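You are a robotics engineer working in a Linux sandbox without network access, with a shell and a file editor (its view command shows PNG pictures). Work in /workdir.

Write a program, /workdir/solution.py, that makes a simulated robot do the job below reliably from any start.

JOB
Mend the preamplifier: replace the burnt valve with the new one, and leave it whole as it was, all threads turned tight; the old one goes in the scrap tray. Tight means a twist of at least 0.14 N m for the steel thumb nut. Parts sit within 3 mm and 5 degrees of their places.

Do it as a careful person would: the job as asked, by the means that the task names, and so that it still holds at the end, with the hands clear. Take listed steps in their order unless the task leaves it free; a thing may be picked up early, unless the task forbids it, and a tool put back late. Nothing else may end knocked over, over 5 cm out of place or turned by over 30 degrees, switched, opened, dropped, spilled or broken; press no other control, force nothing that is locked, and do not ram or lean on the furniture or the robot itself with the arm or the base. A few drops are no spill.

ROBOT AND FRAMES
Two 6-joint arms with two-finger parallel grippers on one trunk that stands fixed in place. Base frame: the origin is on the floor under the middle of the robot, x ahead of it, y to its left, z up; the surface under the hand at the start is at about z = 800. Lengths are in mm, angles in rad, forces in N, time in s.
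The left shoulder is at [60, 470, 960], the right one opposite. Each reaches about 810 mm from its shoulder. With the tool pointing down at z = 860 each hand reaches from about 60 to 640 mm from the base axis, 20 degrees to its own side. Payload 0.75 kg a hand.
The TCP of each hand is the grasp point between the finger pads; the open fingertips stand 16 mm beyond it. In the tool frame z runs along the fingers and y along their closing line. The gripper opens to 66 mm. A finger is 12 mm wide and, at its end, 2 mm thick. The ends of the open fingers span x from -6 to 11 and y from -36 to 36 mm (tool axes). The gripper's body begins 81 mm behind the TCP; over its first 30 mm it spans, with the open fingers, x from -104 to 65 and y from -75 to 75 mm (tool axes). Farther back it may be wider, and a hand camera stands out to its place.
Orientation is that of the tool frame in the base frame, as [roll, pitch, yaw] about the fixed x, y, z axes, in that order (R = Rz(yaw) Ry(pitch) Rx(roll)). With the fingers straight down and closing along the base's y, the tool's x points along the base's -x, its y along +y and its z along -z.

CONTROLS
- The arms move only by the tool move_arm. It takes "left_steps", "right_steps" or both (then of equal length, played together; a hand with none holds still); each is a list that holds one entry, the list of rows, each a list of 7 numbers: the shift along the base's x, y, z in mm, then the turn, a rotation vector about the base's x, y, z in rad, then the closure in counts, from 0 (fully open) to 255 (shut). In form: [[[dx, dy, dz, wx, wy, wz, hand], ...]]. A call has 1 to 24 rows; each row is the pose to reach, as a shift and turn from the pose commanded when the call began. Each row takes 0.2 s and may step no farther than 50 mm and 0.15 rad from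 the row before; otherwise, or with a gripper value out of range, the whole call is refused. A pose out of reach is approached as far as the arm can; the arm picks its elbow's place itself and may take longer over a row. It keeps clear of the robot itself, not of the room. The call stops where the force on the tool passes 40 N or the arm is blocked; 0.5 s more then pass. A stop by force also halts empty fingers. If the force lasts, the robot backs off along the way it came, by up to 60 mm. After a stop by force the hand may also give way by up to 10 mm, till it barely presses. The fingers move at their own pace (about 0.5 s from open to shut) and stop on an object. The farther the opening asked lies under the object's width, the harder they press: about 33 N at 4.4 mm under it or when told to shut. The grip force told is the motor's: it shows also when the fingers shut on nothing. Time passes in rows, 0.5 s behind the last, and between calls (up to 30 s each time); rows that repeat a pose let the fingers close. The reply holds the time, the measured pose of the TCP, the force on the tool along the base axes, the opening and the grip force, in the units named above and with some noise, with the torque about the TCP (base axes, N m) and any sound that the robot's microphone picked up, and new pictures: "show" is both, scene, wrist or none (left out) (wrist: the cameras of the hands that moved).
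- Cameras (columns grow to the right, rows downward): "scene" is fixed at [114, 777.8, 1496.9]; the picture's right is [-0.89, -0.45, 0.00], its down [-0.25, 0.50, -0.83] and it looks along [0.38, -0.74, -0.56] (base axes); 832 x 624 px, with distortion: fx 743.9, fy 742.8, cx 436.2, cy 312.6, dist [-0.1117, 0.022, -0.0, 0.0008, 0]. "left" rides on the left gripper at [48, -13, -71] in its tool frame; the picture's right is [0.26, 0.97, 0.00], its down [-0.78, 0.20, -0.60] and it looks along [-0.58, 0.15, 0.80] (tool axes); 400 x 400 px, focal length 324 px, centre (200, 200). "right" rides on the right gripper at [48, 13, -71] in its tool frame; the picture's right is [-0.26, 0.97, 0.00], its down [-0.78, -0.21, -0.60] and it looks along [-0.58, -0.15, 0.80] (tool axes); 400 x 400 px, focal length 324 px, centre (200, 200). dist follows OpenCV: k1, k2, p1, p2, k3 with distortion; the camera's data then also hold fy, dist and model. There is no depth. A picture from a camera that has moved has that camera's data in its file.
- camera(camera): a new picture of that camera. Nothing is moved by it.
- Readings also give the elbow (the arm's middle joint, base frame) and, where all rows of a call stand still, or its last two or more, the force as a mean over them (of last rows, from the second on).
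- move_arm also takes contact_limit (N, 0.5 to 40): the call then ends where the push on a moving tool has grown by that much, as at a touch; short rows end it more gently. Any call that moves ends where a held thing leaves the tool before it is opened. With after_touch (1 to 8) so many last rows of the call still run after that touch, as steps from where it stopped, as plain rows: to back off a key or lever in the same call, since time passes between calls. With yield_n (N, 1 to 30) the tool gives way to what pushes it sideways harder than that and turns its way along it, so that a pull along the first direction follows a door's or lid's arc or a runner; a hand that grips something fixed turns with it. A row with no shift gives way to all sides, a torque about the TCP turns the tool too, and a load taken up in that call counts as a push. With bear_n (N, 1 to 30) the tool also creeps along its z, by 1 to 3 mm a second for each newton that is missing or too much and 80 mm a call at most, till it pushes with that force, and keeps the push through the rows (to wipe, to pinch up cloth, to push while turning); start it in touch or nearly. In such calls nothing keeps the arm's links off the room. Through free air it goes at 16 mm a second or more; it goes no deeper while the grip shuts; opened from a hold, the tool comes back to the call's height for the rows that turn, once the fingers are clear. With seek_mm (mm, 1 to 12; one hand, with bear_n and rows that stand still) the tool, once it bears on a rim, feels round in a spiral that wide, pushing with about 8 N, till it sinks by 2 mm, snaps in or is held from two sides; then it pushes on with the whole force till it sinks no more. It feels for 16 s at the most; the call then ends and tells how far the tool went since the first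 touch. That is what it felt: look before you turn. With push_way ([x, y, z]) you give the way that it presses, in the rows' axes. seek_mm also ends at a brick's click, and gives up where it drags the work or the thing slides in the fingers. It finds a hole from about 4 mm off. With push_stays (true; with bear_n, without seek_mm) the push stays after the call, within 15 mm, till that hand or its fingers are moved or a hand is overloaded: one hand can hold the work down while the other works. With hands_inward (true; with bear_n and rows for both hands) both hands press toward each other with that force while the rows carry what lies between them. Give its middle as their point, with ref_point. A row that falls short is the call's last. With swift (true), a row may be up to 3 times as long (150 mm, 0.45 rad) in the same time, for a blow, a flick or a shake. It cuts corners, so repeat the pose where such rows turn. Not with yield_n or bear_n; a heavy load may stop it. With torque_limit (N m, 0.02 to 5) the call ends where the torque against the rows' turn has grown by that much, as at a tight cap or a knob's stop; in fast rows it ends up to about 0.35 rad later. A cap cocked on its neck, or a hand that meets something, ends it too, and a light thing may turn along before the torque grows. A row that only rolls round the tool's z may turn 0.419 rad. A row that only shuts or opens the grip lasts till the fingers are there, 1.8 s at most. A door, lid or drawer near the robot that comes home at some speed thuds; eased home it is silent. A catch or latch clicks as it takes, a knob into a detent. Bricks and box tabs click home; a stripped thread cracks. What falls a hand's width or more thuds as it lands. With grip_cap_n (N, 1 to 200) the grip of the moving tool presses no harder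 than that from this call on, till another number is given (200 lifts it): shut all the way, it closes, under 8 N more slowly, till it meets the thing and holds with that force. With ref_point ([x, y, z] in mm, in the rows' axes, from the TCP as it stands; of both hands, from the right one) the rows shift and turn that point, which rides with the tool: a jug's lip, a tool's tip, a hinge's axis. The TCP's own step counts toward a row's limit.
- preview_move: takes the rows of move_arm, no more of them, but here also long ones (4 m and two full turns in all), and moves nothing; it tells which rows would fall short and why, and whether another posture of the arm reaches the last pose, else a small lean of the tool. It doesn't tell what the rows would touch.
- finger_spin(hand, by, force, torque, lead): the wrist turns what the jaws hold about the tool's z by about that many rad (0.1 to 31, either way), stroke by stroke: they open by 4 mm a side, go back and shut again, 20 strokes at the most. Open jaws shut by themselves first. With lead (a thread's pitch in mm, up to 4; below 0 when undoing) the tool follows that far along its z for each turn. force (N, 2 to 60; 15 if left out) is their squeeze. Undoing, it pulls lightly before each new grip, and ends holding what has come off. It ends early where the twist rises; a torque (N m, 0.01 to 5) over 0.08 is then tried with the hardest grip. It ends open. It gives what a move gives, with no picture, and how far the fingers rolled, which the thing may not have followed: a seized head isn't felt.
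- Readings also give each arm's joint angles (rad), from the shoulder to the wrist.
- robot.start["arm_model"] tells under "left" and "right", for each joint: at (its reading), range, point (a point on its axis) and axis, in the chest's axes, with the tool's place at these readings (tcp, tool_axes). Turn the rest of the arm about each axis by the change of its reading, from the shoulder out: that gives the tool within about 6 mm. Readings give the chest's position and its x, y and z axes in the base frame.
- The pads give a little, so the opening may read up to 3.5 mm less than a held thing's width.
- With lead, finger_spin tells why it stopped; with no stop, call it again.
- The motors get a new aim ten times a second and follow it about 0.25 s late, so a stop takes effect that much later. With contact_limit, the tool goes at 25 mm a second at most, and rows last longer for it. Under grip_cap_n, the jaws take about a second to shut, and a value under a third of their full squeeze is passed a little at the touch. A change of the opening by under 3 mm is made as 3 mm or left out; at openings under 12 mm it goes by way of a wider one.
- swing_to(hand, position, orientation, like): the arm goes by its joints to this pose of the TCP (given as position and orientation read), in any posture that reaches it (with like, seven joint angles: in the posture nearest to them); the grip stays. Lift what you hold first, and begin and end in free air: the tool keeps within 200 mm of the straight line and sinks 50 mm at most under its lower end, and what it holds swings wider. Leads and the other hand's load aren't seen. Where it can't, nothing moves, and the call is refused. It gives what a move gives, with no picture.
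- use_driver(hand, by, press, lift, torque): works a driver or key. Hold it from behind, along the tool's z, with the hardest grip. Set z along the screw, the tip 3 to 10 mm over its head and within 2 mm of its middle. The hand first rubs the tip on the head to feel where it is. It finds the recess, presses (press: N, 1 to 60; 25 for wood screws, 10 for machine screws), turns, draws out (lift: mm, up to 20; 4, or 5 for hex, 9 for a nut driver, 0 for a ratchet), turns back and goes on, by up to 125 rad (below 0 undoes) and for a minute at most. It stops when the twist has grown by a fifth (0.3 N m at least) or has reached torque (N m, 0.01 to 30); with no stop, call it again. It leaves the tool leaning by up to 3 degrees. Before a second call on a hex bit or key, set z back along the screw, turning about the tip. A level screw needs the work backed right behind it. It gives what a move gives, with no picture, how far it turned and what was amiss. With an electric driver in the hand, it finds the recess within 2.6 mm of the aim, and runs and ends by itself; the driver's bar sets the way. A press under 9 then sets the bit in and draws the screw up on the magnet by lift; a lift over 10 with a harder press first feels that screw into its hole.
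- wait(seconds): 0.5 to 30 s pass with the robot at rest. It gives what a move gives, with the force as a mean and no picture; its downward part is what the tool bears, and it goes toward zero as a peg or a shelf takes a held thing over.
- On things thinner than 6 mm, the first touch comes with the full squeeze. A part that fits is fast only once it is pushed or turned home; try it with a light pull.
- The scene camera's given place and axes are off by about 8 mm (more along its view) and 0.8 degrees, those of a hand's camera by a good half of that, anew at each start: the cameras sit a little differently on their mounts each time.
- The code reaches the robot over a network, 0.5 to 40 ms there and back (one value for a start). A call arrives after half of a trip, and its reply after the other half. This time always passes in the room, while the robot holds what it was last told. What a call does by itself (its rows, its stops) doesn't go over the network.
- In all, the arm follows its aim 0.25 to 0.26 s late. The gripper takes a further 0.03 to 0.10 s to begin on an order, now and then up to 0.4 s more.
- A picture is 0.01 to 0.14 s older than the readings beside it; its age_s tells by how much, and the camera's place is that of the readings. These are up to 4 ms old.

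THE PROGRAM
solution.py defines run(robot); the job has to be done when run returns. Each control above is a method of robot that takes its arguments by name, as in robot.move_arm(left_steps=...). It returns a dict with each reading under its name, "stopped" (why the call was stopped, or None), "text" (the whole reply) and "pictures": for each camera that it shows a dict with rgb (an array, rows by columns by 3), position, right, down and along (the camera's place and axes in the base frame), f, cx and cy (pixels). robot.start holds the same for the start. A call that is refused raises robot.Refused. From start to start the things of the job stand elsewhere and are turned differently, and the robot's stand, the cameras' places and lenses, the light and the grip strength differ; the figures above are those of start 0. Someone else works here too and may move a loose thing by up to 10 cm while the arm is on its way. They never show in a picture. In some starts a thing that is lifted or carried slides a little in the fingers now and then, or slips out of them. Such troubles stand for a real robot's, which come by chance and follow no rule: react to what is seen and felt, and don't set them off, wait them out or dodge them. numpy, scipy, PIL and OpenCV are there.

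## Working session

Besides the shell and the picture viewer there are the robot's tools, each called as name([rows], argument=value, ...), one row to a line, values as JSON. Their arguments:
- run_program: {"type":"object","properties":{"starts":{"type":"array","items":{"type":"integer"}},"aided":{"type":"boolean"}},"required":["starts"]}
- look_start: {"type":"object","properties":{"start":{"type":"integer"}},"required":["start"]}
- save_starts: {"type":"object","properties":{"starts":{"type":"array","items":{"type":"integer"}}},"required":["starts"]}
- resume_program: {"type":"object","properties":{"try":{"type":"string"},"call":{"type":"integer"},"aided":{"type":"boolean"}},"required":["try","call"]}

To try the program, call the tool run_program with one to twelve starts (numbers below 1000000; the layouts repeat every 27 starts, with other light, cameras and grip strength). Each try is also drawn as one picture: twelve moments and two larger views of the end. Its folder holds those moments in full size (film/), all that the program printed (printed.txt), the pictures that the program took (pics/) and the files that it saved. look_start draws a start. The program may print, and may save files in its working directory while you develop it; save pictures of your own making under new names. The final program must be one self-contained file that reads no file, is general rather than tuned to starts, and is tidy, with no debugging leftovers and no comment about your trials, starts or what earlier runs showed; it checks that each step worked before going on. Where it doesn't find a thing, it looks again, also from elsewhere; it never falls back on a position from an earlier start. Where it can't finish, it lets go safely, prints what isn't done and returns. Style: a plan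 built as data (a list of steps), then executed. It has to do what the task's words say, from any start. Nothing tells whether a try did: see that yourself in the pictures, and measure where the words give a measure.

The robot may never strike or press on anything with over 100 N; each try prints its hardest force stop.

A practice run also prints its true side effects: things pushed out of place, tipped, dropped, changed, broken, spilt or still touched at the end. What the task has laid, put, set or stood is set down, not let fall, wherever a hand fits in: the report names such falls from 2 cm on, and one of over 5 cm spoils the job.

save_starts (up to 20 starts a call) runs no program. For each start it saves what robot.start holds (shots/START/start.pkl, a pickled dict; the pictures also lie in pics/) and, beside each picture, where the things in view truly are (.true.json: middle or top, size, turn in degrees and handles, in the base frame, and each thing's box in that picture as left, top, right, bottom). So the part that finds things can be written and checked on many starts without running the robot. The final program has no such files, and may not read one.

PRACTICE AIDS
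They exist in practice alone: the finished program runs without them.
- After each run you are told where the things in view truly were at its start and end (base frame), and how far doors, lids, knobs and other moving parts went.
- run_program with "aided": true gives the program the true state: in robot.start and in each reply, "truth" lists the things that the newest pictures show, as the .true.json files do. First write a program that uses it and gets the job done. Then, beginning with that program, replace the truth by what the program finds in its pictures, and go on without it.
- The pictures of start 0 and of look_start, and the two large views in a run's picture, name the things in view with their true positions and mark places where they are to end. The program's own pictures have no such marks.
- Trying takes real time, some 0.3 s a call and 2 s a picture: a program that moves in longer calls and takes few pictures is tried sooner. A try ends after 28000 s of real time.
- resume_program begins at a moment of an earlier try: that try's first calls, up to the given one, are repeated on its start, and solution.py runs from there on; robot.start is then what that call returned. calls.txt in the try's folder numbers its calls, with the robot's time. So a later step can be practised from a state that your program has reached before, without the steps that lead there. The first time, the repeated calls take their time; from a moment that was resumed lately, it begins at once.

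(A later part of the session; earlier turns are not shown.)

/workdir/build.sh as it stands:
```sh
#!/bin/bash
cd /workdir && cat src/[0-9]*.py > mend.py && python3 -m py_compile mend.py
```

run_program(starts=[200,201,202,203,204,205,206,207,208,209,210,211], aided=true)

```text
start 200: the program ran to its end; ended at 1028 s after 715 calls; force stops 0; side effects: none; picture: runs/069_start200/film.png
truly, at the start (base frame, mm): valve guard middle [440.0, 115.0, 933.0], turned -90.0 degrees; tall valve middle [440.0, 165.0, 898.0], turned -90.0 degrees; tall valve middle [440.0, 65.0, 898.0], turned -90.0 degrees; new valve middle [360.0, -95.0, 846.0], turned 90.0 degrees; screening can middle [440.0, 115.0, 891.0], turned -90.0 degrees; steel thumb nut middle [440.0, 205.0, 949.0], turned -90.0 degrees; steel thumb nut middle [440.0, 25.0, 949.0], turned -90.0 degrees; scrap tray top [450.0, -100.0, 819.0], turned -20.0 degrees; preamplifier chassis middle [464.0, 115.0, 884.0], turned -90.0 degrees; repair board middle [430.0, 145.0, 813.0], turned -90.0 degrees; scrap tray middle [450.0, -100.0, 828.0], turned -20.0 degrees; preamplifier leaflet middle [688.0, 248.0, 933.0], turned -91.0 degrees
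truly, at the end (base frame, mm): valve guard middle [436.0, 115.0, 933.0], turned -88.0 degrees; tall valve middle [435.0, 164.0, 898.0], turned -88.0 degrees; tall valve middle [438.0, 64.0, 898.0], turned -88.0 degrees; new valve middle [437.0, 114.0, 889.0], turned 140.0 degrees; screening can middle [437.0, 114.0, 891.0], turned -89.0 degrees; steel thumb nut middle [434.0, 204.0, 949.0], turned -20.0 degrees; steel thumb nut middle [439.0, 24.0, 949.0], turned 12.0 degrees; burnt valve middle [453.0, -109.0, 829.0], turned 43.0 degrees; map sheet middle [400.0, -580.0, 800.0], its own corners [[505.0, -431.0, 800.0], [295.0, -431.0, 800.0], [295.0, -728.0, 800.0], [505.0, -728.0, 800.0]], 100% lying open
DONE
calls 715 time 1027.7 real 1364

start 201: the program ran to its end; ended at 988 s after 682 calls; force stops 0; side effects: none; picture: runs/069_start201/film.png
truly, at the start (base frame, mm): valve guard middle [390.0, 115.0, 933.0], turned -90.0 degrees; tall valve middle [390.0, 165.0, 898.0], turned -90.0 degrees; tall valve middle [390.0, 65.0, 898.0], turned -90.0 degrees; new valve middle [310.0, -95.0, 846.0], turned 90.0 degrees; screening can middle [390.0, 115.0, 891.0], turned -90.0 degrees; steel thumb nut middle [390.0, 205.0, 949.0], turned -90.0 degrees; steel thumb nut middle [390.0, 25.0, 949.0], turned -90.0 degrees; scrap tray top [417.0, -103.0, 819.0], turned 114.0 degrees; scrap tray middle [417.0, -103.0, 828.0], turned 114.0 degrees; preamplifier chassis middle [414.0, 115.0, 884.0], turned -90.0 degrees; repair board middle [380.0, 145.0, 813.0], turned -90.0 degrees
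truly, at the end (base frame, mm): valve guard middle [389.0, 113.0, 933.0], turned -89.0 degrees; tall valve middle [388.0, 162.0, 898.0], turned -89.0 degrees; tall valve middle [391.0, 62.0, 898.0], turned -89.0 degrees; new valve middle [390.0, 112.0, 889.0], turned 62.0 degrees; screening can middle [389.0, 112.0, 891.0], turned -89.0 degrees; steel thumb nut middle [387.0, 202.0, 949.0], turned -23.0 degrees; steel thumb nut middle [392.0, 22.0, 949.0], turned -175.0 degrees; map sheet middle [350.0, -580.0, 800.0], its own corners [[455.0, -431.0, 800.0], [245.0, -431.0, 800.0], [245.0, -728.0, 800.0], [455.0, -728.0, 800.0]], 100% lying open; preamplifier leaflet middle [630.0, 280.0, 933.0], turned -90.0 degrees; box tag middle [600.0, -460.0, 800.0], turned -86.0 degrees; loan card middle [580.0, 550.0, 801.0], turned -180.0 degrees; repair board middle [380.0, 145.0, 813.0], turned -90.0 degrees
DONE
calls 682 time 987.8 real 1349

start 202: the program ran to its end; ended at 1045 s after 694 calls; force stops 0; side effects: none; picture: runs/069_start202/film.png
truly, at the start (base frame, mm): valve guard middle [490.0, 165.0, 933.0], turned -90.0 degrees; tall valve middle [490.0, 215.0, 898.0], turned -90.0 degrees; tall valve middle [490.0, 115.0, 898.0], turned -90.0 degrees; new valve middle [410.0, -45.0, 846.0], turned 90.0 degrees; screening can middle [490.0, 165.0, 891.0], turned -90.0 degrees; steel thumb nut middle [490.0, 255.0, 949.0], turned -90.0 degrees; steel thumb nut middle [490.0, 75.0, 949.0], turned -90.0 degrees; scrap tray top [504.0, -68.0, 819.0], turned 81.0 degrees; scrap tray middle [504.0, -68.0, 828.0], turned 81.0 degrees; preamplifier chassis middle [514.0, 165.0, 884.0], turned -90.0 degrees; repair board middle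 [480.0, 195.0, 813.0], turned -90.0 degrees
truly, at the end (base frame, mm): valve guard middle [490.0, 165.0, 933.0], turned -90.0 degrees; tall valve middle [490.0, 215.0, 898.0], turned -90.0 degrees; tall valve middle [490.0, 115.0, 898.0], turned -90.0 degrees; new valve middle [490.0, 165.0, 889.0], turned 59.0 degrees; screening can middle [490.0, 165.0, 891.0], turned -95.0 degrees; steel thumb nut middle [490.0, 255.0, 949.0], turned -34.0 degrees; steel thumb nut middle [490.0, 75.0, 949.0], turned -78.0 degrees; map sheet middle [450.0, -530.0, 800.0], its own corners [[555.0, -381.0, 800.0], [345.0, -381.0, 800.0], [345.0, -678.0, 800.0], [555.0, -678.0, 800.0]], 100% lying open; repair board middle [480.0, 195.0, 813.0], turned -90.0 degrees
truly, parts that move: label printer print key slides from 0 (shut) to 3 (open) mm: -0 at the start, -0 to -0 on the way, -0 at the end; label printer z key slides from 0 (shut) to 3 (open) mm: -0 at the start, -0 to -0 on the way, -0 at the end; label printer r key slides from 0 (shut) to 3 (open) mm: -0 at the start, -0 to -0 on the way, -0 at the end
put_on right nut: the right nut is not where it was
DONE
calls 694 time 1045.2 real 1368

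start 203: the program ran to its end; ended at 907 s after 608 calls; force stops 0; side effects: none; picture: runs/069_start203/film.png
truly, at the start (base frame, mm): valve guard middle [440.0, 165.0, 933.0], turned -90.0 degrees; tall valve middle [440.0, 215.0, 898.0], turned -90.0 degrees; tall valve middle [440.0, 115.0, 898.0], turned -90.0 degrees; new valve middle [360.0, -45.0, 846.0], turned 90.0 degrees; screening can middle [440.0, 165.0, 891.0], turned -90.0 degrees; steel thumb nut middle [440.0, 255.0, 949.0], turned -90.0 degrees; steel thumb nut middle [440.0, 75.0, 949.0], turned -90.0 degrees; scrap tray top [490.0, -55.0, 819.0], turned 90.0 degrees; preamplifier chassis middle [464.0, 165.0, 884.0], turned -90.0 degrees; repair board middle [430.0, 195.0, 813.0], turned -90.0 degrees; scrap tray middle [490.0, -55.0, 828.0], turned 90.0 degrees
truly, at the end (base frame, mm): valve guard middle [430.0, 171.0, 933.0], turned -93.0 degrees; tall valve middle [433.0, 220.0, 898.0], turned -93.0 degrees; tall valve middle [429.0, 120.0, 898.0], turned -93.0 degrees; new valve middle [431.0, 170.0, 889.0], turned 89.0 degrees; screening can middle [431.0, 170.0, 891.0], turned -78.0 degrees; steel thumb nut middle [435.0, 260.0, 949.0], turned -36.0 degrees; steel thumb nut middle [427.0, 80.0, 949.0], turned -169.0 degrees; map sheet middle [400.0, -530.0, 800.0], its own corners [[505.0, -381.0, 800.0], [295.0, -381.0, 800.0], [295.0, -678.0, 800.0], [505.0, -678.0, 800.0]], 100% lying open; repair board middle [430.0, 195.0, 813.0], turned -90.0 degrees; preamplifier chassis middle [456.0, 169.0, 884.0], turned -93.0 degrees
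put_on can: the amplifier is not where it was
DONE
calls 608 time 907.2 real 1243

start 204: the program ran to its end; ended at 1030 s after 685 calls; force stops 0; side effects: none; picture: runs/069_start204/film.png
truly, at the start (base frame, mm): valve guard middle [390.0, 65.0, 933.0], turned -90.0 degrees; tall valve middle [390.0, 115.0, 898.0], turned -90.0 degrees; tall valve middle [390.0, 15.0, 898.0], turned -90.0 degrees; new valve middle [310.0, -145.0, 846.0], turned 90.0 degrees; screening can middle [390.0, 65.0, 891.0], turned -90.0 degrees; steel thumb nut middle [390.0, 155.0, 949.0], turned -90.0 degrees; steel thumb nut middle [390.0, -25.0, 949.0], turned -90.0 degrees; burnt valve middle [390.0, 65.0, 889.0], turned -90.0 degrees; scrap tray top [440.0, -155.0, 819.0], turned 90.0 degrees; preamplifier chassis middle [414.0, 65.0, 884.0], turned -90.0 degrees; scrap tray middle [440.0, -155.0, 828.0], turned 90.0 degrees; repair board middle [380.0, 95.0, 813.0], turned -90.0 degrees; preamplifier leaflet middle [630.0, 230.0, 933.0], turned -90.0 degrees
truly, at the end (base frame, mm): valve guard middle [391.0, 61.0, 933.0], turned -93.0 degrees; tall valve middle [394.0, 110.0, 898.0], turned -93.0 degrees; tall valve middle [389.0, 11.0, 897.0], turned -93.0 degrees; new valve middle [392.0, 61.0, 889.0], turned 87.0 degrees; screening can middle [392.0, 61.0, 891.0], turned -93.0 degrees; steel thumb nut middle [396.0, 150.0, 949.0], turned -31.0 degrees; steel thumb nut middle [387.0, -29.0, 949.0], turned -24.0 degrees; burnt valve middle [447.0, -160.0, 829.0], turned 76.0 degrees; map sheet middle [350.0, -630.0, 800.0], its own corners [[455.0, -481.0, 800.0], [245.0, -481.0, 800.0], [245.0, -778.0, 800.0], [455.0, -778.0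, 800.0]], 100% lying open; loan card middle [580.0, 500.0, 801.0], turned -180.0 degrees; scrap tray middle [440.0, -155.0, 828.0], turned 90.0 degrees; booklet middle [600.0, -360.0, 803.0], turned -97.0 degrees; box tag middle [600.0, -510.0, 800.0], turned -86.0 degrees; booklet middle [600.0, -360.0, 801.0], turned -86.0 degrees
put_on guard: the guard catches on the way down
DONE
calls 685 time 1030.2 real 1410

start 205: the program ran to its end; ended at 979 s after 631 calls; force stops 0; side effects: none; picture: runs/069_start205/film.png
truly, at the start (base frame, mm): valve guard middle [390.0, 65.0, 933.0], turned -90.0 degrees; tall valve middle [390.0, 115.0, 898.0], turned -90.0 degrees; tall valve middle [390.0, 15.0, 898.0], turned -90.0 degrees; new valve middle [310.0, -145.0, 846.0], turned 90.0 degrees; screening can middle [390.0, 65.0, 891.0], turned -90.0 degrees; steel thumb nut middle [390.0, 155.0, 949.0], turned -90.0 degrees; steel thumb nut middle [390.0, -25.0, 949.0], turned -90.0 degrees; scrap tray top [301.0, -225.0, 819.0], turned -88.0 degrees; scrap tray middle [301.0, -225.0, 828.0], turned -88.0 degrees; preamplifier chassis middle [414.0, 65.0, 884.0], turned -90.0 degrees; repair board middle [380.0, 95.0, 813.0], turned -90.0 degrees; preamplifier leaflet middle [630.0, 230.0, 933.0], turned -90.0 degrees
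truly, at the end (base frame, mm): valve guard middle [392.0, 68.0, 933.0], turned -87.0 degrees; tall valve middle [390.0, 117.0, 898.0], turned -87.0 degrees; tall valve middle [395.0, 17.0, 898.0], turned -87.0 degrees; new valve middle [392.0, 67.0, 889.0], turned 50.0 degrees; screening can middle [393.0, 67.0, 891.0], turned -90.0 degrees; steel thumb nut middle [388.0, 157.0, 949.0], turned -32.0 degrees; steel thumb nut middle [397.0, -23.0, 949.0], turned -21.0 degrees; burnt valve middle [300.0, -220.0, 829.0], turned 127.0 degrees; scrap tray top [301.0, -225.0, 819.0], turned -88.0 degrees; scrap tray middle [301.0, -225.0, 828.0], turned -88.0 degrees; map sheet middle [350.0, -630.0, 800.0], its own corners [[455.0, -481.0, 800.0], [245.0, -481.0, 800.0], [245.0, -778.0, 800.0], [455.0, -778.0, 800.0]], 100% lying open; loan card middle [580.0, 500.0, 801.0], turned -180.0 degrees
put_on guard: the guard catches on the way down
DONE
calls 631 time 979.2 real 1293

start 206: the program ran to its end; ended at 1062 s after 718 calls; force stops 0; side effects: none; picture: runs/069_start206/film.png
truly, at the start (base frame, mm): valve guard middle [490.0, 165.0, 933.0], turned -90.0 degrees; tall valve middle [490.0, 215.0, 898.0], turned -90.0 degrees; tall valve middle [490.0, 115.0, 898.0], turned -90.0 degrees; new valve middle [410.0, -45.0, 846.0], turned 90.0 degrees; screening can middle [490.0, 165.0, 891.0], turned -90.0 degrees; steel thumb nut middle [490.0, 255.0, 949.0], turned -90.0 degrees; steel thumb nut middle [490.0, 75.0, 949.0], turned -90.0 degrees; scrap tray top [514.0, -39.0, 819.0], turned -77.0 degrees; preamplifier chassis middle [514.0, 165.0, 884.0], turned -90.0 degrees; repair board middle [480.0, 195.0, 813.0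], turned -90.0 degrees; scrap tray middle [514.0, -39.0, 828.0], turned -77.0 degrees; preamplifier leaflet middle [740.0, 330.0, 933.0], turned -91.0 degrees
truly, at the end (base frame, mm): valve guard middle [492.0, 166.0, 933.0], turned -91.0 degrees; tall valve middle [493.0, 215.0, 898.0], turned -90.0 degrees; tall valve middle [492.0, 115.0, 898.0], turned -90.0 degrees; new valve middle [492.0, 165.0, 889.0], turned 59.0 degrees; screening can middle [492.0, 165.0, 891.0], turned -93.0 degrees; steel thumb nut middle [493.0, 255.0, 949.0], turned -92.0 degrees; steel thumb nut middle [492.0, 75.0, 949.0], turned -33.0 degrees; burnt valve middle [513.0, -38.0, 829.0], turned 15.0 degrees; map sheet middle [450.0, -530.0, 800.0], its own corners [[555.0, -381.0, 800.0], [345.0, -381.0, 800.0], [345.0, -678.0, 800.0], [555.0, -678.0, 800.0]], 100% lying open; repair board middle [480.0, 195.0, 813.0], turned -90.0 degrees
put_on left nut: the left nut is not where it was
DONE
calls 718 time 1061.6 real 1363

start 207: the program ran to its end; ended at 1039 s after 716 calls; force stops 0; side effects: none; picture: runs/069_start207/film.png
truly, at the start (base frame, mm): valve guard middle [390.0, 15.0, 933.0], turned -90.0 degrees; tall valve middle [390.0, 65.0, 898.0], turned -90.0 degrees; tall valve middle [390.0, -35.0, 898.0], turned -90.0 degrees; new valve middle [310.0, -195.0, 846.0], turned 90.0 degrees; screening can middle [390.0, 15.0, 891.0], turned -90.0 degrees; steel thumb nut middle [390.0, 105.0, 949.0], turned -90.0 degrees; steel thumb nut middle [390.0, -75.0, 949.0], turned -90.0 degrees; burnt valve middle [390.0, 15.0, 889.0], turned -90.0 degrees; scrap tray top [413.0, -198.0, 819.0], turned 71.0 degrees; preamplifier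 chassis middle [414.0, 15.0, 884.0], turned -90.0 degrees; repair board middle [380.0, 45.0, 813.0], turned -90.0 degrees; scrap tray middle [413.0, -198.0, 828.0], turned 71.0 degrees; preamplifier leaflet middle [644.0, 172.0, 933.0], turned -89.0 degrees
truly, at the end (base frame, mm): valve guard middle [390.0, 17.0, 933.0], turned -87.0 degrees; tall valve middle [388.0, 66.0, 898.0], turned -87.0 degrees; tall valve middle [393.0, -34.0, 898.0], turned -87.0 degrees; new valve middle [391.0, 16.0, 889.0], turned 151.0 degrees; screening can middle [391.0, 16.0, 891.0], turned -88.0 degrees; steel thumb nut middle [386.0, 106.0, 949.0], turned -170.0 degrees; steel thumb nut middle [395.0, -74.0, 949.0], turned 155.0 degrees; burnt valve middle [410.0, -205.0, 829.0], turned -81.0 degrees; map sheet middle [350.0, -680.0, 800.0], its own corners [[455.0, -531.0, 800.0], [245.0, -531.0, 800.0], [245.0, -828.0, 800.0], [455.0, -828.0, 800.0]], 100% lying open; scrap tray middle [413.0, -198.0, 828.0], turned 71.0 degrees; loan card middle [580.0, 450.0, 801.0], turned -180.0 degrees; booklet middle [600.0, -410.0, 803.0], turned -97.0 degrees; booklet middle [600.0, -410.0, 801.0], turned -86.0 degrees
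put_on right nut: the right nut is not where it was
DONE
calls 716 time 1038.8 real 1379

start 208: the program ran to its end; ended at 894 s after 589 calls; force stops 0; side effects: none; picture: runs/069_start208/film.png
truly, at the start (base frame, mm): valve guard middle [390.0, 165.0, 933.0], turned -90.0 degrees; tall valve middle [390.0, 215.0, 898.0], turned -90.0 degrees; tall valve middle [390.0, 115.0, 898.0], turned -90.0 degrees; screening can middle [390.0, 165.0, 891.0], turned -90.0 degrees; steel thumb nut middle [390.0, 255.0, 949.0], turned -90.0 degrees; steel thumb nut middle [390.0, 75.0, 949.0], turned -90.0 degrees; burnt valve middle [390.0, 165.0, 889.0], turned -90.0 degrees; scrap tray top [440.0, -55.0, 819.0], turned 90.0 degrees; preamplifier chassis middle [414.0, 165.0, 884.0], turned -90.0 degrees; repair board middle [380.0, 195.0, 813.0], turned -90.0 degrees; map sheet middle [350.0, -530.0, 800.0], its own corners [[455.0, -381.0, 800.0], [245.0, -381.0, 800.0], [245.0, -678.0, 800.0], [455.0, -678.0, 800.0]], 100% lying open; scrap tray middle [440.0, -55.0, 828.0], turned 90.0 degrees; preamplifier leaflet middle [630.0, 330.0, 933.0], turned -90.0 degrees
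truly, at the end (base frame, mm): valve guard middle [389.0, 165.0, 933.0], turned -90.0 degrees; tall valve middle [389.0, 214.0, 898.0], turned -90.0 degrees; tall valve middle [390.0, 114.0, 898.0], turned -90.0 degrees; new valve middle [390.0, 164.0, 889.0], turned 90.0 degrees; screening can middle [390.0, 164.0, 891.0], turned -90.0 degrees; steel thumb nut middle [389.0, 254.0, 949.0], turned -39.0 degrees; steel thumb nut middle [390.0, 74.0, 949.0], turned -21.0 degrees; burnt valve middle [444.0, -62.0, 829.0], turned 138.0 degrees; map sheet middle [350.0, -530.0, 800.0], its own corners [[455.0, -381.0, 800.0], [245.0, -381.0, 800.0], [245.0, -678.0, 800.0], [455.0, -678.0, 800.0]], 100% lying open; repair board middle [380.0, 195.0, 813.0], turned -90.0 degrees; preamplifier chassis middle [414.0, 164.0, 884.0], turned -90.0 degrees; preamplifier leaflet middle [630.0, 330.0, 933.0], turned -90.0 degrees; box tag middle [600.0, -410.0, 800.0], turned -86.0 degrees; box tag middle [600.0, -485.0, 800.0], turned -95.0 degrees; magnifying glass middle [585.0, -615.0, 809.0], turned 177.0 degrees
DONE
calls 589 time 893.5 real 1206

start 209: the program ran to its end; ended at 1149 s after 825 calls; force stops 0; side effects: none; picture: runs/069_start209/film.png
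truly, at the start (base frame, mm): valve guard middle [390.0, 65.0, 933.0], turned -90.0 degrees; tall valve middle [390.0, 115.0, 898.0], turned -90.0 degrees; tall valve middle [390.0, 15.0, 898.0], turned -90.0 degrees; new valve middle [310.0, -145.0, 846.0], turned 90.0 degrees; screening can middle [390.0, 65.0, 891.0], turned -90.0 degrees; steel thumb nut middle [390.0, 155.0, 949.0], turned -90.0 degrees; steel thumb nut middle [390.0, -25.0, 949.0], turned -90.0 degrees; scrap tray top [440.0, -155.0, 819.0], turned 90.0 degrees; preamplifier chassis middle [414.0, 65.0, 884.0], turned -90.0 degrees; scrap tray middle [440.0, -155.0, 828.0], turned 90.0 degrees; repair board middle [380.0, 95.0, 813.0], turned -90.0 degrees
truly, at the end (base frame, mm): valve guard middle [388.0, 66.0, 933.0], turned -88.0 degrees; tall valve middle [386.0, 115.0, 898.0], turned -87.0 degrees; tall valve middle [391.0, 15.0, 898.0], turned -87.0 degrees; new valve middle [389.0, 66.0, 889.0], turned 107.0 degrees; screening can middle [388.0, 65.0, 891.0], turned -89.0 degrees; steel thumb nut middle [384.0, 155.0, 949.0], turned -48.0 degrees; steel thumb nut middle [392.0, -25.0, 949.0], turned 12.0 degrees; burnt valve middle [449.0, -158.0, 829.0], turned 65.0 degrees; map sheet middle [350.0, -630.0, 800.0], its own corners [[455.0, -481.0, 800.0], [245.0, -481.0, 800.0], [245.0, -778.0, 800.0], [455.0, -778.0, 800.0]], 100% lying open; loan card middle [580.0, 500.0, 801.0], turned -180.0 degrees; scrap tray middle [440.0, -155.0, 828.0], turned 90.0 degrees
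put_on new valve: the new valve does not go onto its seat
DONE
calls 825 time 1149.4 real 1661

start 210: the program ran to its end; ended at 1033 s after 734 calls; force stops 0; side effects: none; picture: runs/069_start210/film.png
truly, at the start (base frame, mm): valve guard middle [490.0, 165.0, 933.0], turned -90.0 degrees; tall valve middle [490.0, 215.0, 898.0], turned -90.0 degrees; tall valve middle [490.0, 115.0, 898.0], turned -90.0 degrees; new valve middle [410.0, -45.0, 846.0], turned 90.0 degrees; screening can middle [490.0, 165.0, 891.0], turned -90.0 degrees; steel thumb nut middle [490.0, 255.0, 949.0], turned -90.0 degrees; steel thumb nut middle [490.0, 75.0, 949.0], turned -90.0 degrees; scrap tray top [496.0, -86.0, 819.0], turned -97.0 degrees; preamplifier chassis middle [514.0, 165.0, 884.0], turned -90.0 degrees; repair board middle [480.0, 195.0, 813.0], turned -90.0 degrees; scrap tray middle [496.0, -86.0, 828.0], turned -97.0 degrees
truly, at the end (base frame, mm): valve guard middle [485.0, 166.0, 933.0], turned -89.0 degrees; tall valve middle [485.0, 215.0, 898.0], turned -89.0 degrees; tall valve middle [487.0, 115.0, 898.0], turned -89.0 degrees; new valve middle [486.0, 165.0, 889.0], turned 62.0 degrees; screening can middle [486.0, 165.0, 891.0], turned -90.0 degrees; steel thumb nut middle [484.0, 255.0, 949.0], turned -12.0 degrees; steel thumb nut middle [487.0, 75.0, 949.0], turned -73.0 degrees; map sheet middle [450.0, -530.0, 800.0], its own corners [[555.0, -381.0, 800.0], [345.0, -381.0, 800.0], [345.0, -678.0, 800.0], [555.0, -678.0, 800.0]], 100% lying open; repair board middle [480.0, 195.0, 813.0], turned -90.0 degrees
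DONE
calls 734 time 1033.1 real 1370

start 211: the program ran to its end; ended at 971 s after 685 calls; force stops 0; side effects: none; picture: runs/069_start211/film.png
truly, at the start (base frame, mm): valve guard middle [390.0, 165.0, 933.0], turned -90.0 degrees; tall valve middle [390.0, 215.0, 898.0], turned -90.0 degrees; tall valve middle [390.0, 115.0, 898.0], turned -90.0 degrees; new valve middle [310.0, -45.0, 846.0], turned 90.0 degrees; screening can middle [390.0, 165.0, 891.0], turned -90.0 degrees; steel thumb nut middle [390.0, 255.0, 949.0], turned -90.0 degrees; steel thumb nut middle [390.0, 75.0, 949.0], turned -90.0 degrees; scrap tray top [415.0, -46.0, 819.0], turned -15.0 degrees; scrap tray middle [415.0, -46.0, 828.0], turned -15.0 degrees; preamplifier chassis middle [414.0, 165.0, 884.0], turned -90.0 degrees; repair board middle [380.0, 195.0, 813.0], turned -90.0 degrees; preamplifier leaflet middle [640.0, 319.0, 933.0], turned -90.0 degrees
truly, at the end (base frame, mm): valve guard middle [382.0, 171.0, 933.0], turned -92.0 degrees; tall valve middle [384.0, 221.0, 898.0], turned -92.0 degrees; tall valve middle [381.0, 121.0, 898.0], turned -92.0 degrees; new valve middle [382.0, 171.0, 889.0], turned 90.0 degrees; screening can middle [382.0, 171.0, 891.0], turned -95.0 degrees; steel thumb nut middle [385.0, 261.0, 949.0], turned -20.0 degrees; steel thumb nut middle [380.0, 81.0, 949.0], turned -173.0 degrees; map sheet middle [350.0, -530.0, 800.0], its own corners [[455.0, -381.0, 800.0], [245.0, -381.0, 800.0], [245.0, -678.0, 800.0], [455.0, -678.0, 800.0]], 100% lying open; preamplifier chassis middle [407.0, 170.0, 884.0], turned -92.0 degrees; repair board middle [380.0, 195.0, 813.0], turned -90.0 degrees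; preamplifier leaflet middle [640.0, 319.0, 933.0], turned -90.0 degrees; box tag middle [600.0, -410.0, 800.0], turned -86.0 degrees; box tag middle [600.0, -485.0, 800.0], turned -95.0 degrees; magnifying glass middle [585.0, -615.0, 809.0], turned 177.0 degrees
put_on guard: the guard has been moved
DONE
calls 685 time 971.5 real 1327
```

```bash
cd /workdir; ls; ./build.sh; wc -l mend.py; python3 rep.py 069 | head -120
```

```text
__pycache__
arm.py
ba.py
build.sh
cal.py
dev.py
dev_solution.py
devrun.py
dims.py
e.py
e1.py
e2.py
e3.py
e4.py
ed.py
fin.py
fing.py
fuzz.py
fuzz2.py
fuzz_guard_stub.py
fz.sh
hand_cams.pkl
id.pkl
kin.py
mend.py
model.py
mont.py
o1.txt
o2.txt
off.py
pics
plot.py
rep.py
res.sh
runs
sag.pkl
shots
sim1.py
sim2.py
sk.py
solution.py
src
src_043
src_059
src_063
src_before_search
start0
summ.py
t1.py
t10.py
t11.py
t2.py
t20.py
t21.py
t22.py
t23.py
t24.py
t25.py
t26.py
t27.py
t28.py
t29.py
t3.py
t30.py
t31.py
t32.py
t4.py
t40.py
t40h.py
t41.py
t42.py
t43.py
t44.py
t45.py
t46.py
t5.py
t50.py
t51.py
t52.py
t53.py
t54.py
t55.py
t56.py
t57.py
t58.py
t59.py
t6.py
t60.py
t61.py
t62.py
t7.py
t70.py
t71.py
t72.py
t73.py
t74.py
t75.py
t76.py
t77.py
t78.py
t79.py
t8.py
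t80.py
t81.py
t82.py
t83.py
t84.py
t85.py
t86.py
t9.py
t90.py
t91.py
t92.py
t93.py
t94.py
t95.py
t96.py
t97.py
v
vis.py
zoom.py
1948 mend.py
069_start200
  calls [29, 76, 91, 24, 29, 51, 45, 36, 23, 104, 200, 6]
  touch [0, 3, 2, 1, 3, 8, 0] pull [0, 8.0, 18.0, 18.0, 9.0] low 0.55 rise ['1.0', '1.0'] cov ['0.116', '0.117']
  drift [(-2, 2), (1, -5), (0, 0), (5, 2), (1, 0), (2, 2), (-2, 0), (0, 1), (-2, 2), (0, -4), (0, 0)]
069_start201
  calls [29, 73, 73, 22, 24, 58, 72, 32, 34, 133, 125, 6]
  touch [0, 6, 1, 2, 2, 2, 0] pull [0, 8.0, 18.0, 18.0, 14.0] low 0.45 rise ['1.0', '0.5'] cov ['0.1', '0.104']
  drift [(0, 1), (0, -6), (-2, -3), (1, -1), (-1, 0), (1, -2), (0, 2), (0, -1), (-1, 1), (-1, -1), (1, 0)]
069_start202
  calls [29, 72, 90, 20, 29, 48, 43, 48, 31, 91, 184, 6]
  touch [0, 2, 1, 2, 2, 2, 0] pull [0, 12.0, 16.0, 16.0, 20.0] low 0.55 rise ['2.0', '0.0'] cov ['0.119', '0.125']
  drift [(0, 6), (1, -2), (2, 0), (0, -2), (-1, 0), (0, -1), (-1, 0), (2, 0), (2, 0), (-1, -1), (1, 0)]
     508   745 MISHAP the right nut is not where it was
069_start203
  calls [29, 68, 65, 20, 22, 56, 38, 33, 25, 82, 163, 6]
  touch [0, 2, 1, 1, 2, 2, 0] pull [0, 14.0, 20.0, 18.0, 9.0] low 0.41 rise ['0.5', '-0.5'] cov ['0.122', '0.121']
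  drift [(-2, 7), (-8, -3), (7, 2), (1, -1), (-1, 0), (0, 0), (-2, 0), (1, 0), (1, 0), (-2, 0), (1, 0)]
     302   478 MISHAP the amplifier is not where it was
069_start204
  calls [28, 75, 87, 26, 29, 49, 40, 39, 56, 130, 117, 8]
  touch [0, 2, 1, 3, 6, 2, 0] pull [0, 10.0, 12.0, 16.0, 14.0] low 0.47 rise ['0.5', '0.0'] cov ['0.113', '0.112']
  drift [(3, 0), (0, 0), (1, 0), (2, 0), (0, 0), (0, 0), (0, 0), (0, -2), (-1, 1), (0, 0), (-2, -5)]
     405   605 MISHAP the guard catches on the way down
069_start205
  calls [30, 69, 86, 24, 24, 54, 39, 33, 44, 103, 116, 8]
  touch [0, 2, 1, 2, 2, 2, 0] pull [0, 8.0, 16.0, 16.0, 12.0] low 0.57 rise ['0.0', '-0.5'] cov ['0.117', '0.114']
  drift [(-2, 8), (0, 0), (2, 1), (1, 0), (0, 0), (0, 0), (0, 0), (0, 0), (0, 0), (0, 0), (5, 1)]
     384   588 MISHAP the guard catches on the way down
069_start206
  calls [29, 75, 103, 22, 25, 55, 37, 49, 31, 113, 170, 6]
  touch [0, 2, 1, 1, 2, 4, 0] pull [0, 8.0, 14.0, 14.0, 22.0] low 0.48 rise ['0.0', '0.0'] cov ['0.126', '0.142']
  drift [(1, 2), (2, 0), (1, -1), (1, 1), (0, 0), (0, -1), (1, 1), (1, 0), (2, -2), (-1, 1), (1, 0)]
     433   633 MISHAP the left nut is not where it was
069_start207
  calls [29, 66, 73, 30, 27, 55, 64, 32, 24, 123, 185, 7]
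  touch [0, 2, 1, 1, 2, 2, 0] pull [0, 10.0, 14.0, 14.0, 9.0] low 0.38 rise ['-0.5', '0.5'] cov ['0.133', '0.135']
  drift [(-1, 3), (0, 0), (7, 5), (0, 0), (-2, 1), (1, 0), (0, -1), (-1, 1), (0, 1), (0, 1), (4, -4)]
     528   773 MISHAP the right nut is not where it was
069_start208
  calls [29, 70, 79, 21, 24, 51, 39, 46, 25, 100, 96, 6]
  touch [0, 2, 1, 1, 2, 2, 0] pull [0, 8.0, 20.0, 18.0, 20.0] low 0.57 rise ['-0.5', '0.5'] cov ['0.13', '0.122']
  drift [(2, 0), (0, -1), (3, 1), (0, 0), (0, 0), (0, 0), (0, 0), (1, -1), (0, 0), (0, -1), (0, -1)]
069_start209
  calls [28, 72, 73, 25, 22, 52, 199, 68, 27, 129, 121, 6]
  touch [0, 21, 3, 1, 3, 2, 0] pull [0, 8.0, 14.0, 14.0, 22.0] low 0.38 rise ['-0.5', '0.0'] cov ['0.104', '0.099']
  drift [(-1, 1), (0, 0), (2, -1), (0, 0), (0, 1), (0, 0), (1, 0), (1, -1), (-1, -1), (0, -1), (1, -1)]
     437   628 MISHAP the new valve does not go onto its seat
069_start210
  calls [29, 65, 100, 21, 21, 56, 46, 51, 26, 106, 204, 6]
  touch [0, 3, 1, 1, 3, 10, 0] pull [0, 10.0, 14.0, 14.0, 22.0] low 0.58 rise ['0.0', '0.5'] cov ['0.108', '0.109']
  drift [(-2, 4), (-1, -1), (2, 0), (1, 0), (-1, 0), (0, -1), (0, 1), (1, 0), (-3, 2), (-1, -2), (1, 0)]
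069_start211
  calls [29, 80, 69, 21, 27, 58, 44, 46, 37, 130, 135, 6]
  touch [0, 2, 1, 1, 2, 2, 0] pull [0, 16.0, 18.0, 18.0, 22.0] low 0.51 rise ['-0.5', '0.5'] cov ['0.102', '0.102']
  drift [(-1, 2), (-3, 0), (2, 0), (2, 0), (0, 0), (0, 0), (-1, 0), (-1, 2), (1, 1), (-5, 2), (2, 0)]
     380   555 MISHAP the guard has been moved
```

```bash
cd /workdir; grep -n "MISHAP" -B45 -A25 runs/069_start203/trace.txt | cut -c1-220 | head -120
```

```text
137- 248   397   take burnt valve right pinch [ -97.5 -108.8  846.3] yaw 60 tilt 6 [ 7.3 13.5  1.4] 34.0 [([335.0, 63.0, 841.0], -105.0, 0)]
138- 249   398   shut burnt valve right pinch [ -97.3 -108.5  846.3] yaw 60 tilt 6 [ 6.  12.2  0.8] 19.0 
139- 250   400   lift burnt valve right pinch [ -98.  -110.   858.4] yaw 60 tilt 6 [ 0.7  1.6 -7.4] 19.0 
140- 252   403   slide 0.37 [-0.7  0.   0.4  0.   0.8  0. ] err (array([1.4, 1.1, 1.1]), 10)
141- 252   403   sight right 0.72 253 [ 1.1 -0.6 -0.2 -0.   0.   0. ] at [ -53.9 -179.1 1066.6]
142- 252   403   tray True (array([  57.6, -224.7,  815. ]), 91) [([490.0, -55.0, 828.0], 90.0, 0)]
143- 257   414   release burnt valve right pinch [  60.3 -227.9  882.2] yaw -60 tilt 36 [-1.6 -1.1 -5.9] 34.0 
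144- 259   419   sight right 0.78 88 [ 0.6  0.4  0.3  0.  -0.   0.1] at [  -9.4 -249.2 1051.1]
145- 259   419   tray True (array([  58.8, -223.9,  815. ]), 91) [([490.0, -55.0, 828.0], 90.0, 0)]
146- 260   419   sight right 0.8 88 [ 0.3  0.1  0.   0.  -0.   0. ] at [  -9.1 -249.1 1051.2]
147- 260   419   covered 0.122
148- 260   419 STEP 6 put_on new valve
149- 264   431   thing 0.62 108 [10.3 -4.5  0.2  0.   0.  -0. ] mid [ -69.7 -214.5  846.7] lean 0 
150- 266   432   thing 0.59 108 [-0.2  0.1  0.1  0.   0.   0. ] mid [ -69.9 -214.3  846.9] lean 0 
151- 268   435   trim [-0.6 -3.   2.3 -2.5 -1.4  0.1] -> [-0.8 -0.8 -1.5 -1.7 -0.8  0.3] 2 False
152- 270   437   trim [-0.4  1.  -0.   0.1 -0.  -0. ] -> [ 0.2 -0.2  0.3 -0.1 -0.2 -0. ] 1 True
153- 271   438   take new valve left pinch [ -69.5 -214.8  846.5] yaw -60 tilt 2 [-9.6 17.3 -2.1] 29.9 [([360.0, -45.0, 846.0], 90.0, 0)]
154- 272   439   shut new valve left pinch [ -69.5 -214.8  846.5] yaw -60 tilt 2 [-1.9  3.7 -0.2] 19.0 
155- 273   440   lift new valve left pinch [ -69.2 -214.7  861.7] yaw -60 tilt 3 [ 11.6 -22.   -2.6] 19.0 
156- 276   448   slide 0.56 [ 0.8  0.1  1.4 -0.  -0.8 -0. ] err (array([ 1.2, -0.9,  0.1]), 0)
157- 276   448   sight left 0.82 122 [ 0.1  0.2 -0.1  0.   0.  -0. ] at [  0.3  -3.3 935.6]
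158- 278   450   slide 0.51 [ 0.1  0.  -0.6  0.   0.7  0. ] err (array([ 0.9, -0.7, -1.8]), 1)
159- 278   450   sight left 0.76 104 [-0.  0. -0.  0.  0. -0.] at [  1.3  -2.5 919.1]
160- 279   452   hover new valve left pinch [  0.3  -1.  901.8] yaw -60 tilt 2 [ 3.4 -2.6  3.5] 19.0 
161- 284   457   trim [-3.7 -3.7  7.1  0.  -0.1 -0.2] -> [ 0.9 -0.2  4.5 -0.1  0.2  0.2] 5 True
162- 285   459   land 6.5 [5.4 2.6 8.3] [-4.4  3.3  5.8]
163- 286   460   pull -9 [  5.4   3.  895.5] [-0.7  0.9 10.6] 19.0 lifting -10.7
164- 286   460   touch 0.8 [ 0.3  1.1  0.8 -0.5  0.2  0.2] seat [5.4 2.8]
165- 288   462   trim [4.6 3.8 4.6 0.1 0.3 0.2] -> [ 0.9 -0.2  3.6  0.1  0.4 -0.3] 1 True
166- 289   464   land 5.6 [0.2 0.3 7.1] [-9.3  7.9  2.1]
167- 290   465   pull -9 [  0.5   0.2 893.9] [ 3.1 -2.1 11.8] 19.0 lifting -10.5
168- 290   465   touch -1.7 [-0.   0.4 -1.7 -0.6  0.8 -0.4] seat [0.3 0.2]
169- 290   465   enter new valve left pinch [  0.5   0.2 893.9] yaw -60 tilt 2 [ 3.1 -2.1 11.8] 19.0 
170- 291   466   pull -10 [  0.4   0.3 893.5] [-1.7  1.2 11.9] 19.0 lifting -12.3
171- 292   466   pull -12 [  0.4   0.2 892.3] [ 0.8 -1.9 13.8] 19.0 lifting -13.0
172- 293   467   pull -14 [  0.4   0.2 891.8] [-1.6  2.2 15.3] 19.0 lifting -15.8
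173- 294   468   pull -16 [  0.5   0.2 891.6] [ 4.5 -4.8 20.3] 19.0 lifting -18.1
174- 295   469    ! heard: snap
175- 295   469   pull -18 [  0.1   0.7 888. ] [-3.   2.3 15.3] 19.0 lifting -16.1
176- 298   473   release new valve left pinch [ -0.7   1.2 933.7] yaw -60 tilt 1 [ 1.7 -0.5 -7.3] 29.9 
177- 298   473 STEP 7 put_on can
178- 300   477   sight left 0.6 447 [-0.1 -0.5 -0.6  0.   0.   0.1] at [-93.9  49.8 933.8]
179- 300   477   thing 0.77 110 [ 0.4 -0.6 -0.2  0.  -0.  -0. ] mid [-95.   50.  845.7] lean 0 
180- 302   478   sight left 0.42 265 [0. 0. 0. 0. 0. 0.] at [-92.   48.3 899.8]
181- 302   478   sight left 0.43 269 [0. 0. 0. 0. 0. 0.] at [-92.   48.3 899.8]
182: 302   478 MISHAP the amplifier is not where it was
183- 307   485   sight left 0.65 482 [ 0.1 -0.2  0.1 -0.  -0.  -0. ] at [ -38.    -2.1 1065.6]
184- 309   488   sight left 0.57 436 [ 0.2  0.1 -0.4  0.   0.   0. ] at [-94.2  48.  932.1]
185- 309   488   thing 0.75 110 [ 0.   0.2 -0.2 -0.  -0.  -0. ] mid [-94.9  49.9 845.5] lean 0 
186- 311   490   sight left 0.45 263 [ 0.   0.  -0.1  0.   0.   0. ] at [-93.2  47.7 899.1]
187- 311   490   thing 0.68 110 [ 0.1  0.1 -0.2  0.  -0.  -0. ] mid [-94.8  50.  845.3] lean 0 
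188- 314   494   trim [ 1.5 -1.4  3.8 -0.2 -0.2  0. ] -> [ 0.  -0.2  0.7  0.2  0.2 -0. ] 2 True
189- 315   494   take can left pinch [-94.9  49.9 862.1] yaw -45 tilt 0 [-3.2  2.5 -1. ] 43.9 [([340.0, 220.0, 845.0], -77.0, 0)]
190- 316   495   shut can left pinch [-94.4  50.  862.1] yaw -45 tilt 0 [ 3.1 -1.4  3.5] 26.9 
191- 317   497   lift can left pinch [-95.9  51.1 924.1] yaw -45 tilt 1 [ 0.7 -1.1 -8.1] 26.9 
192- 320   501   slide 0.72 [ 1.6  0.1  0.7  0.1 -0.5  0. ] err (array([ 1.5, -0.9,  0. ]), 0)
193- 320   501   sight left 0.58 121 [ 0.5 -0.5  0.1 -0.  -0.  -0. ] at [   0.3   -2.2 1000.8]
194- 322   502   slide 0.73 [-0.   0.1 -0.1  0.   0.1  0. ] err (array([ 0.2,  0.7, -0.4]), 0)
195- 322   502   sight left 0.63 99 [-0.1  0.2 -0.   0.   0.  -0. ] at [  1.1  -0.4 984.4]
196- 323   504   trim [-0.3  1.1  5.3  0.2  0.1 -0. ] -> [-0.2  0.2 -0.9 -0.1  0.2 -0.1] 1 True
197- 324   505   hover can left pinch [ -0.7   1.3 921.6] yaw -45 tilt 1 [ 2.2 -1.   5.7] 26.9 
198- 325   507   trim [ 0.1  0.7  7.2  0.  -0.1  0.2] -> [ 1.  -0.   4.2 -0.  -0.1  0.3] 1 True
199- 326   508   land 6.2 [-0.2  0.8  4.6] [-10.1   8.5  -1.2]
200- 327   509   pull -9 [ -0.3   0.6 908.7] [ 5.6 -4.3 10.6] 26.9 lifting -8.3
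201- 328   510    ! heard: snap
202- 328   510   pull -9 [ -0.    0.3 907.9] [-2.4  2.2  8.2] 26.9 lifting -9.2
203- 328   510   touch -6.5 [ 0.1  0.3 -6.5 -0.   0.7  0.3] seat [0.3 0.1]
204- 328   510   enter can left pinch [ -0.    0.3 907.9] yaw -45 tilt 1 [-2.4  2.2  8.2] 26.9 
205- 331   513   release can left pinch [ -0.5  -0.6 942.3] yaw -45 tilt 1 [10.6 -9.8 -0.1] 43.9 
206- 331   513 STEP 8 put_on guard
207- 334   520   sight left 0.87 240 [-0.9  0.6  0.  -0.   0.   0.1] at [  1.5 248.5 890.9]
```

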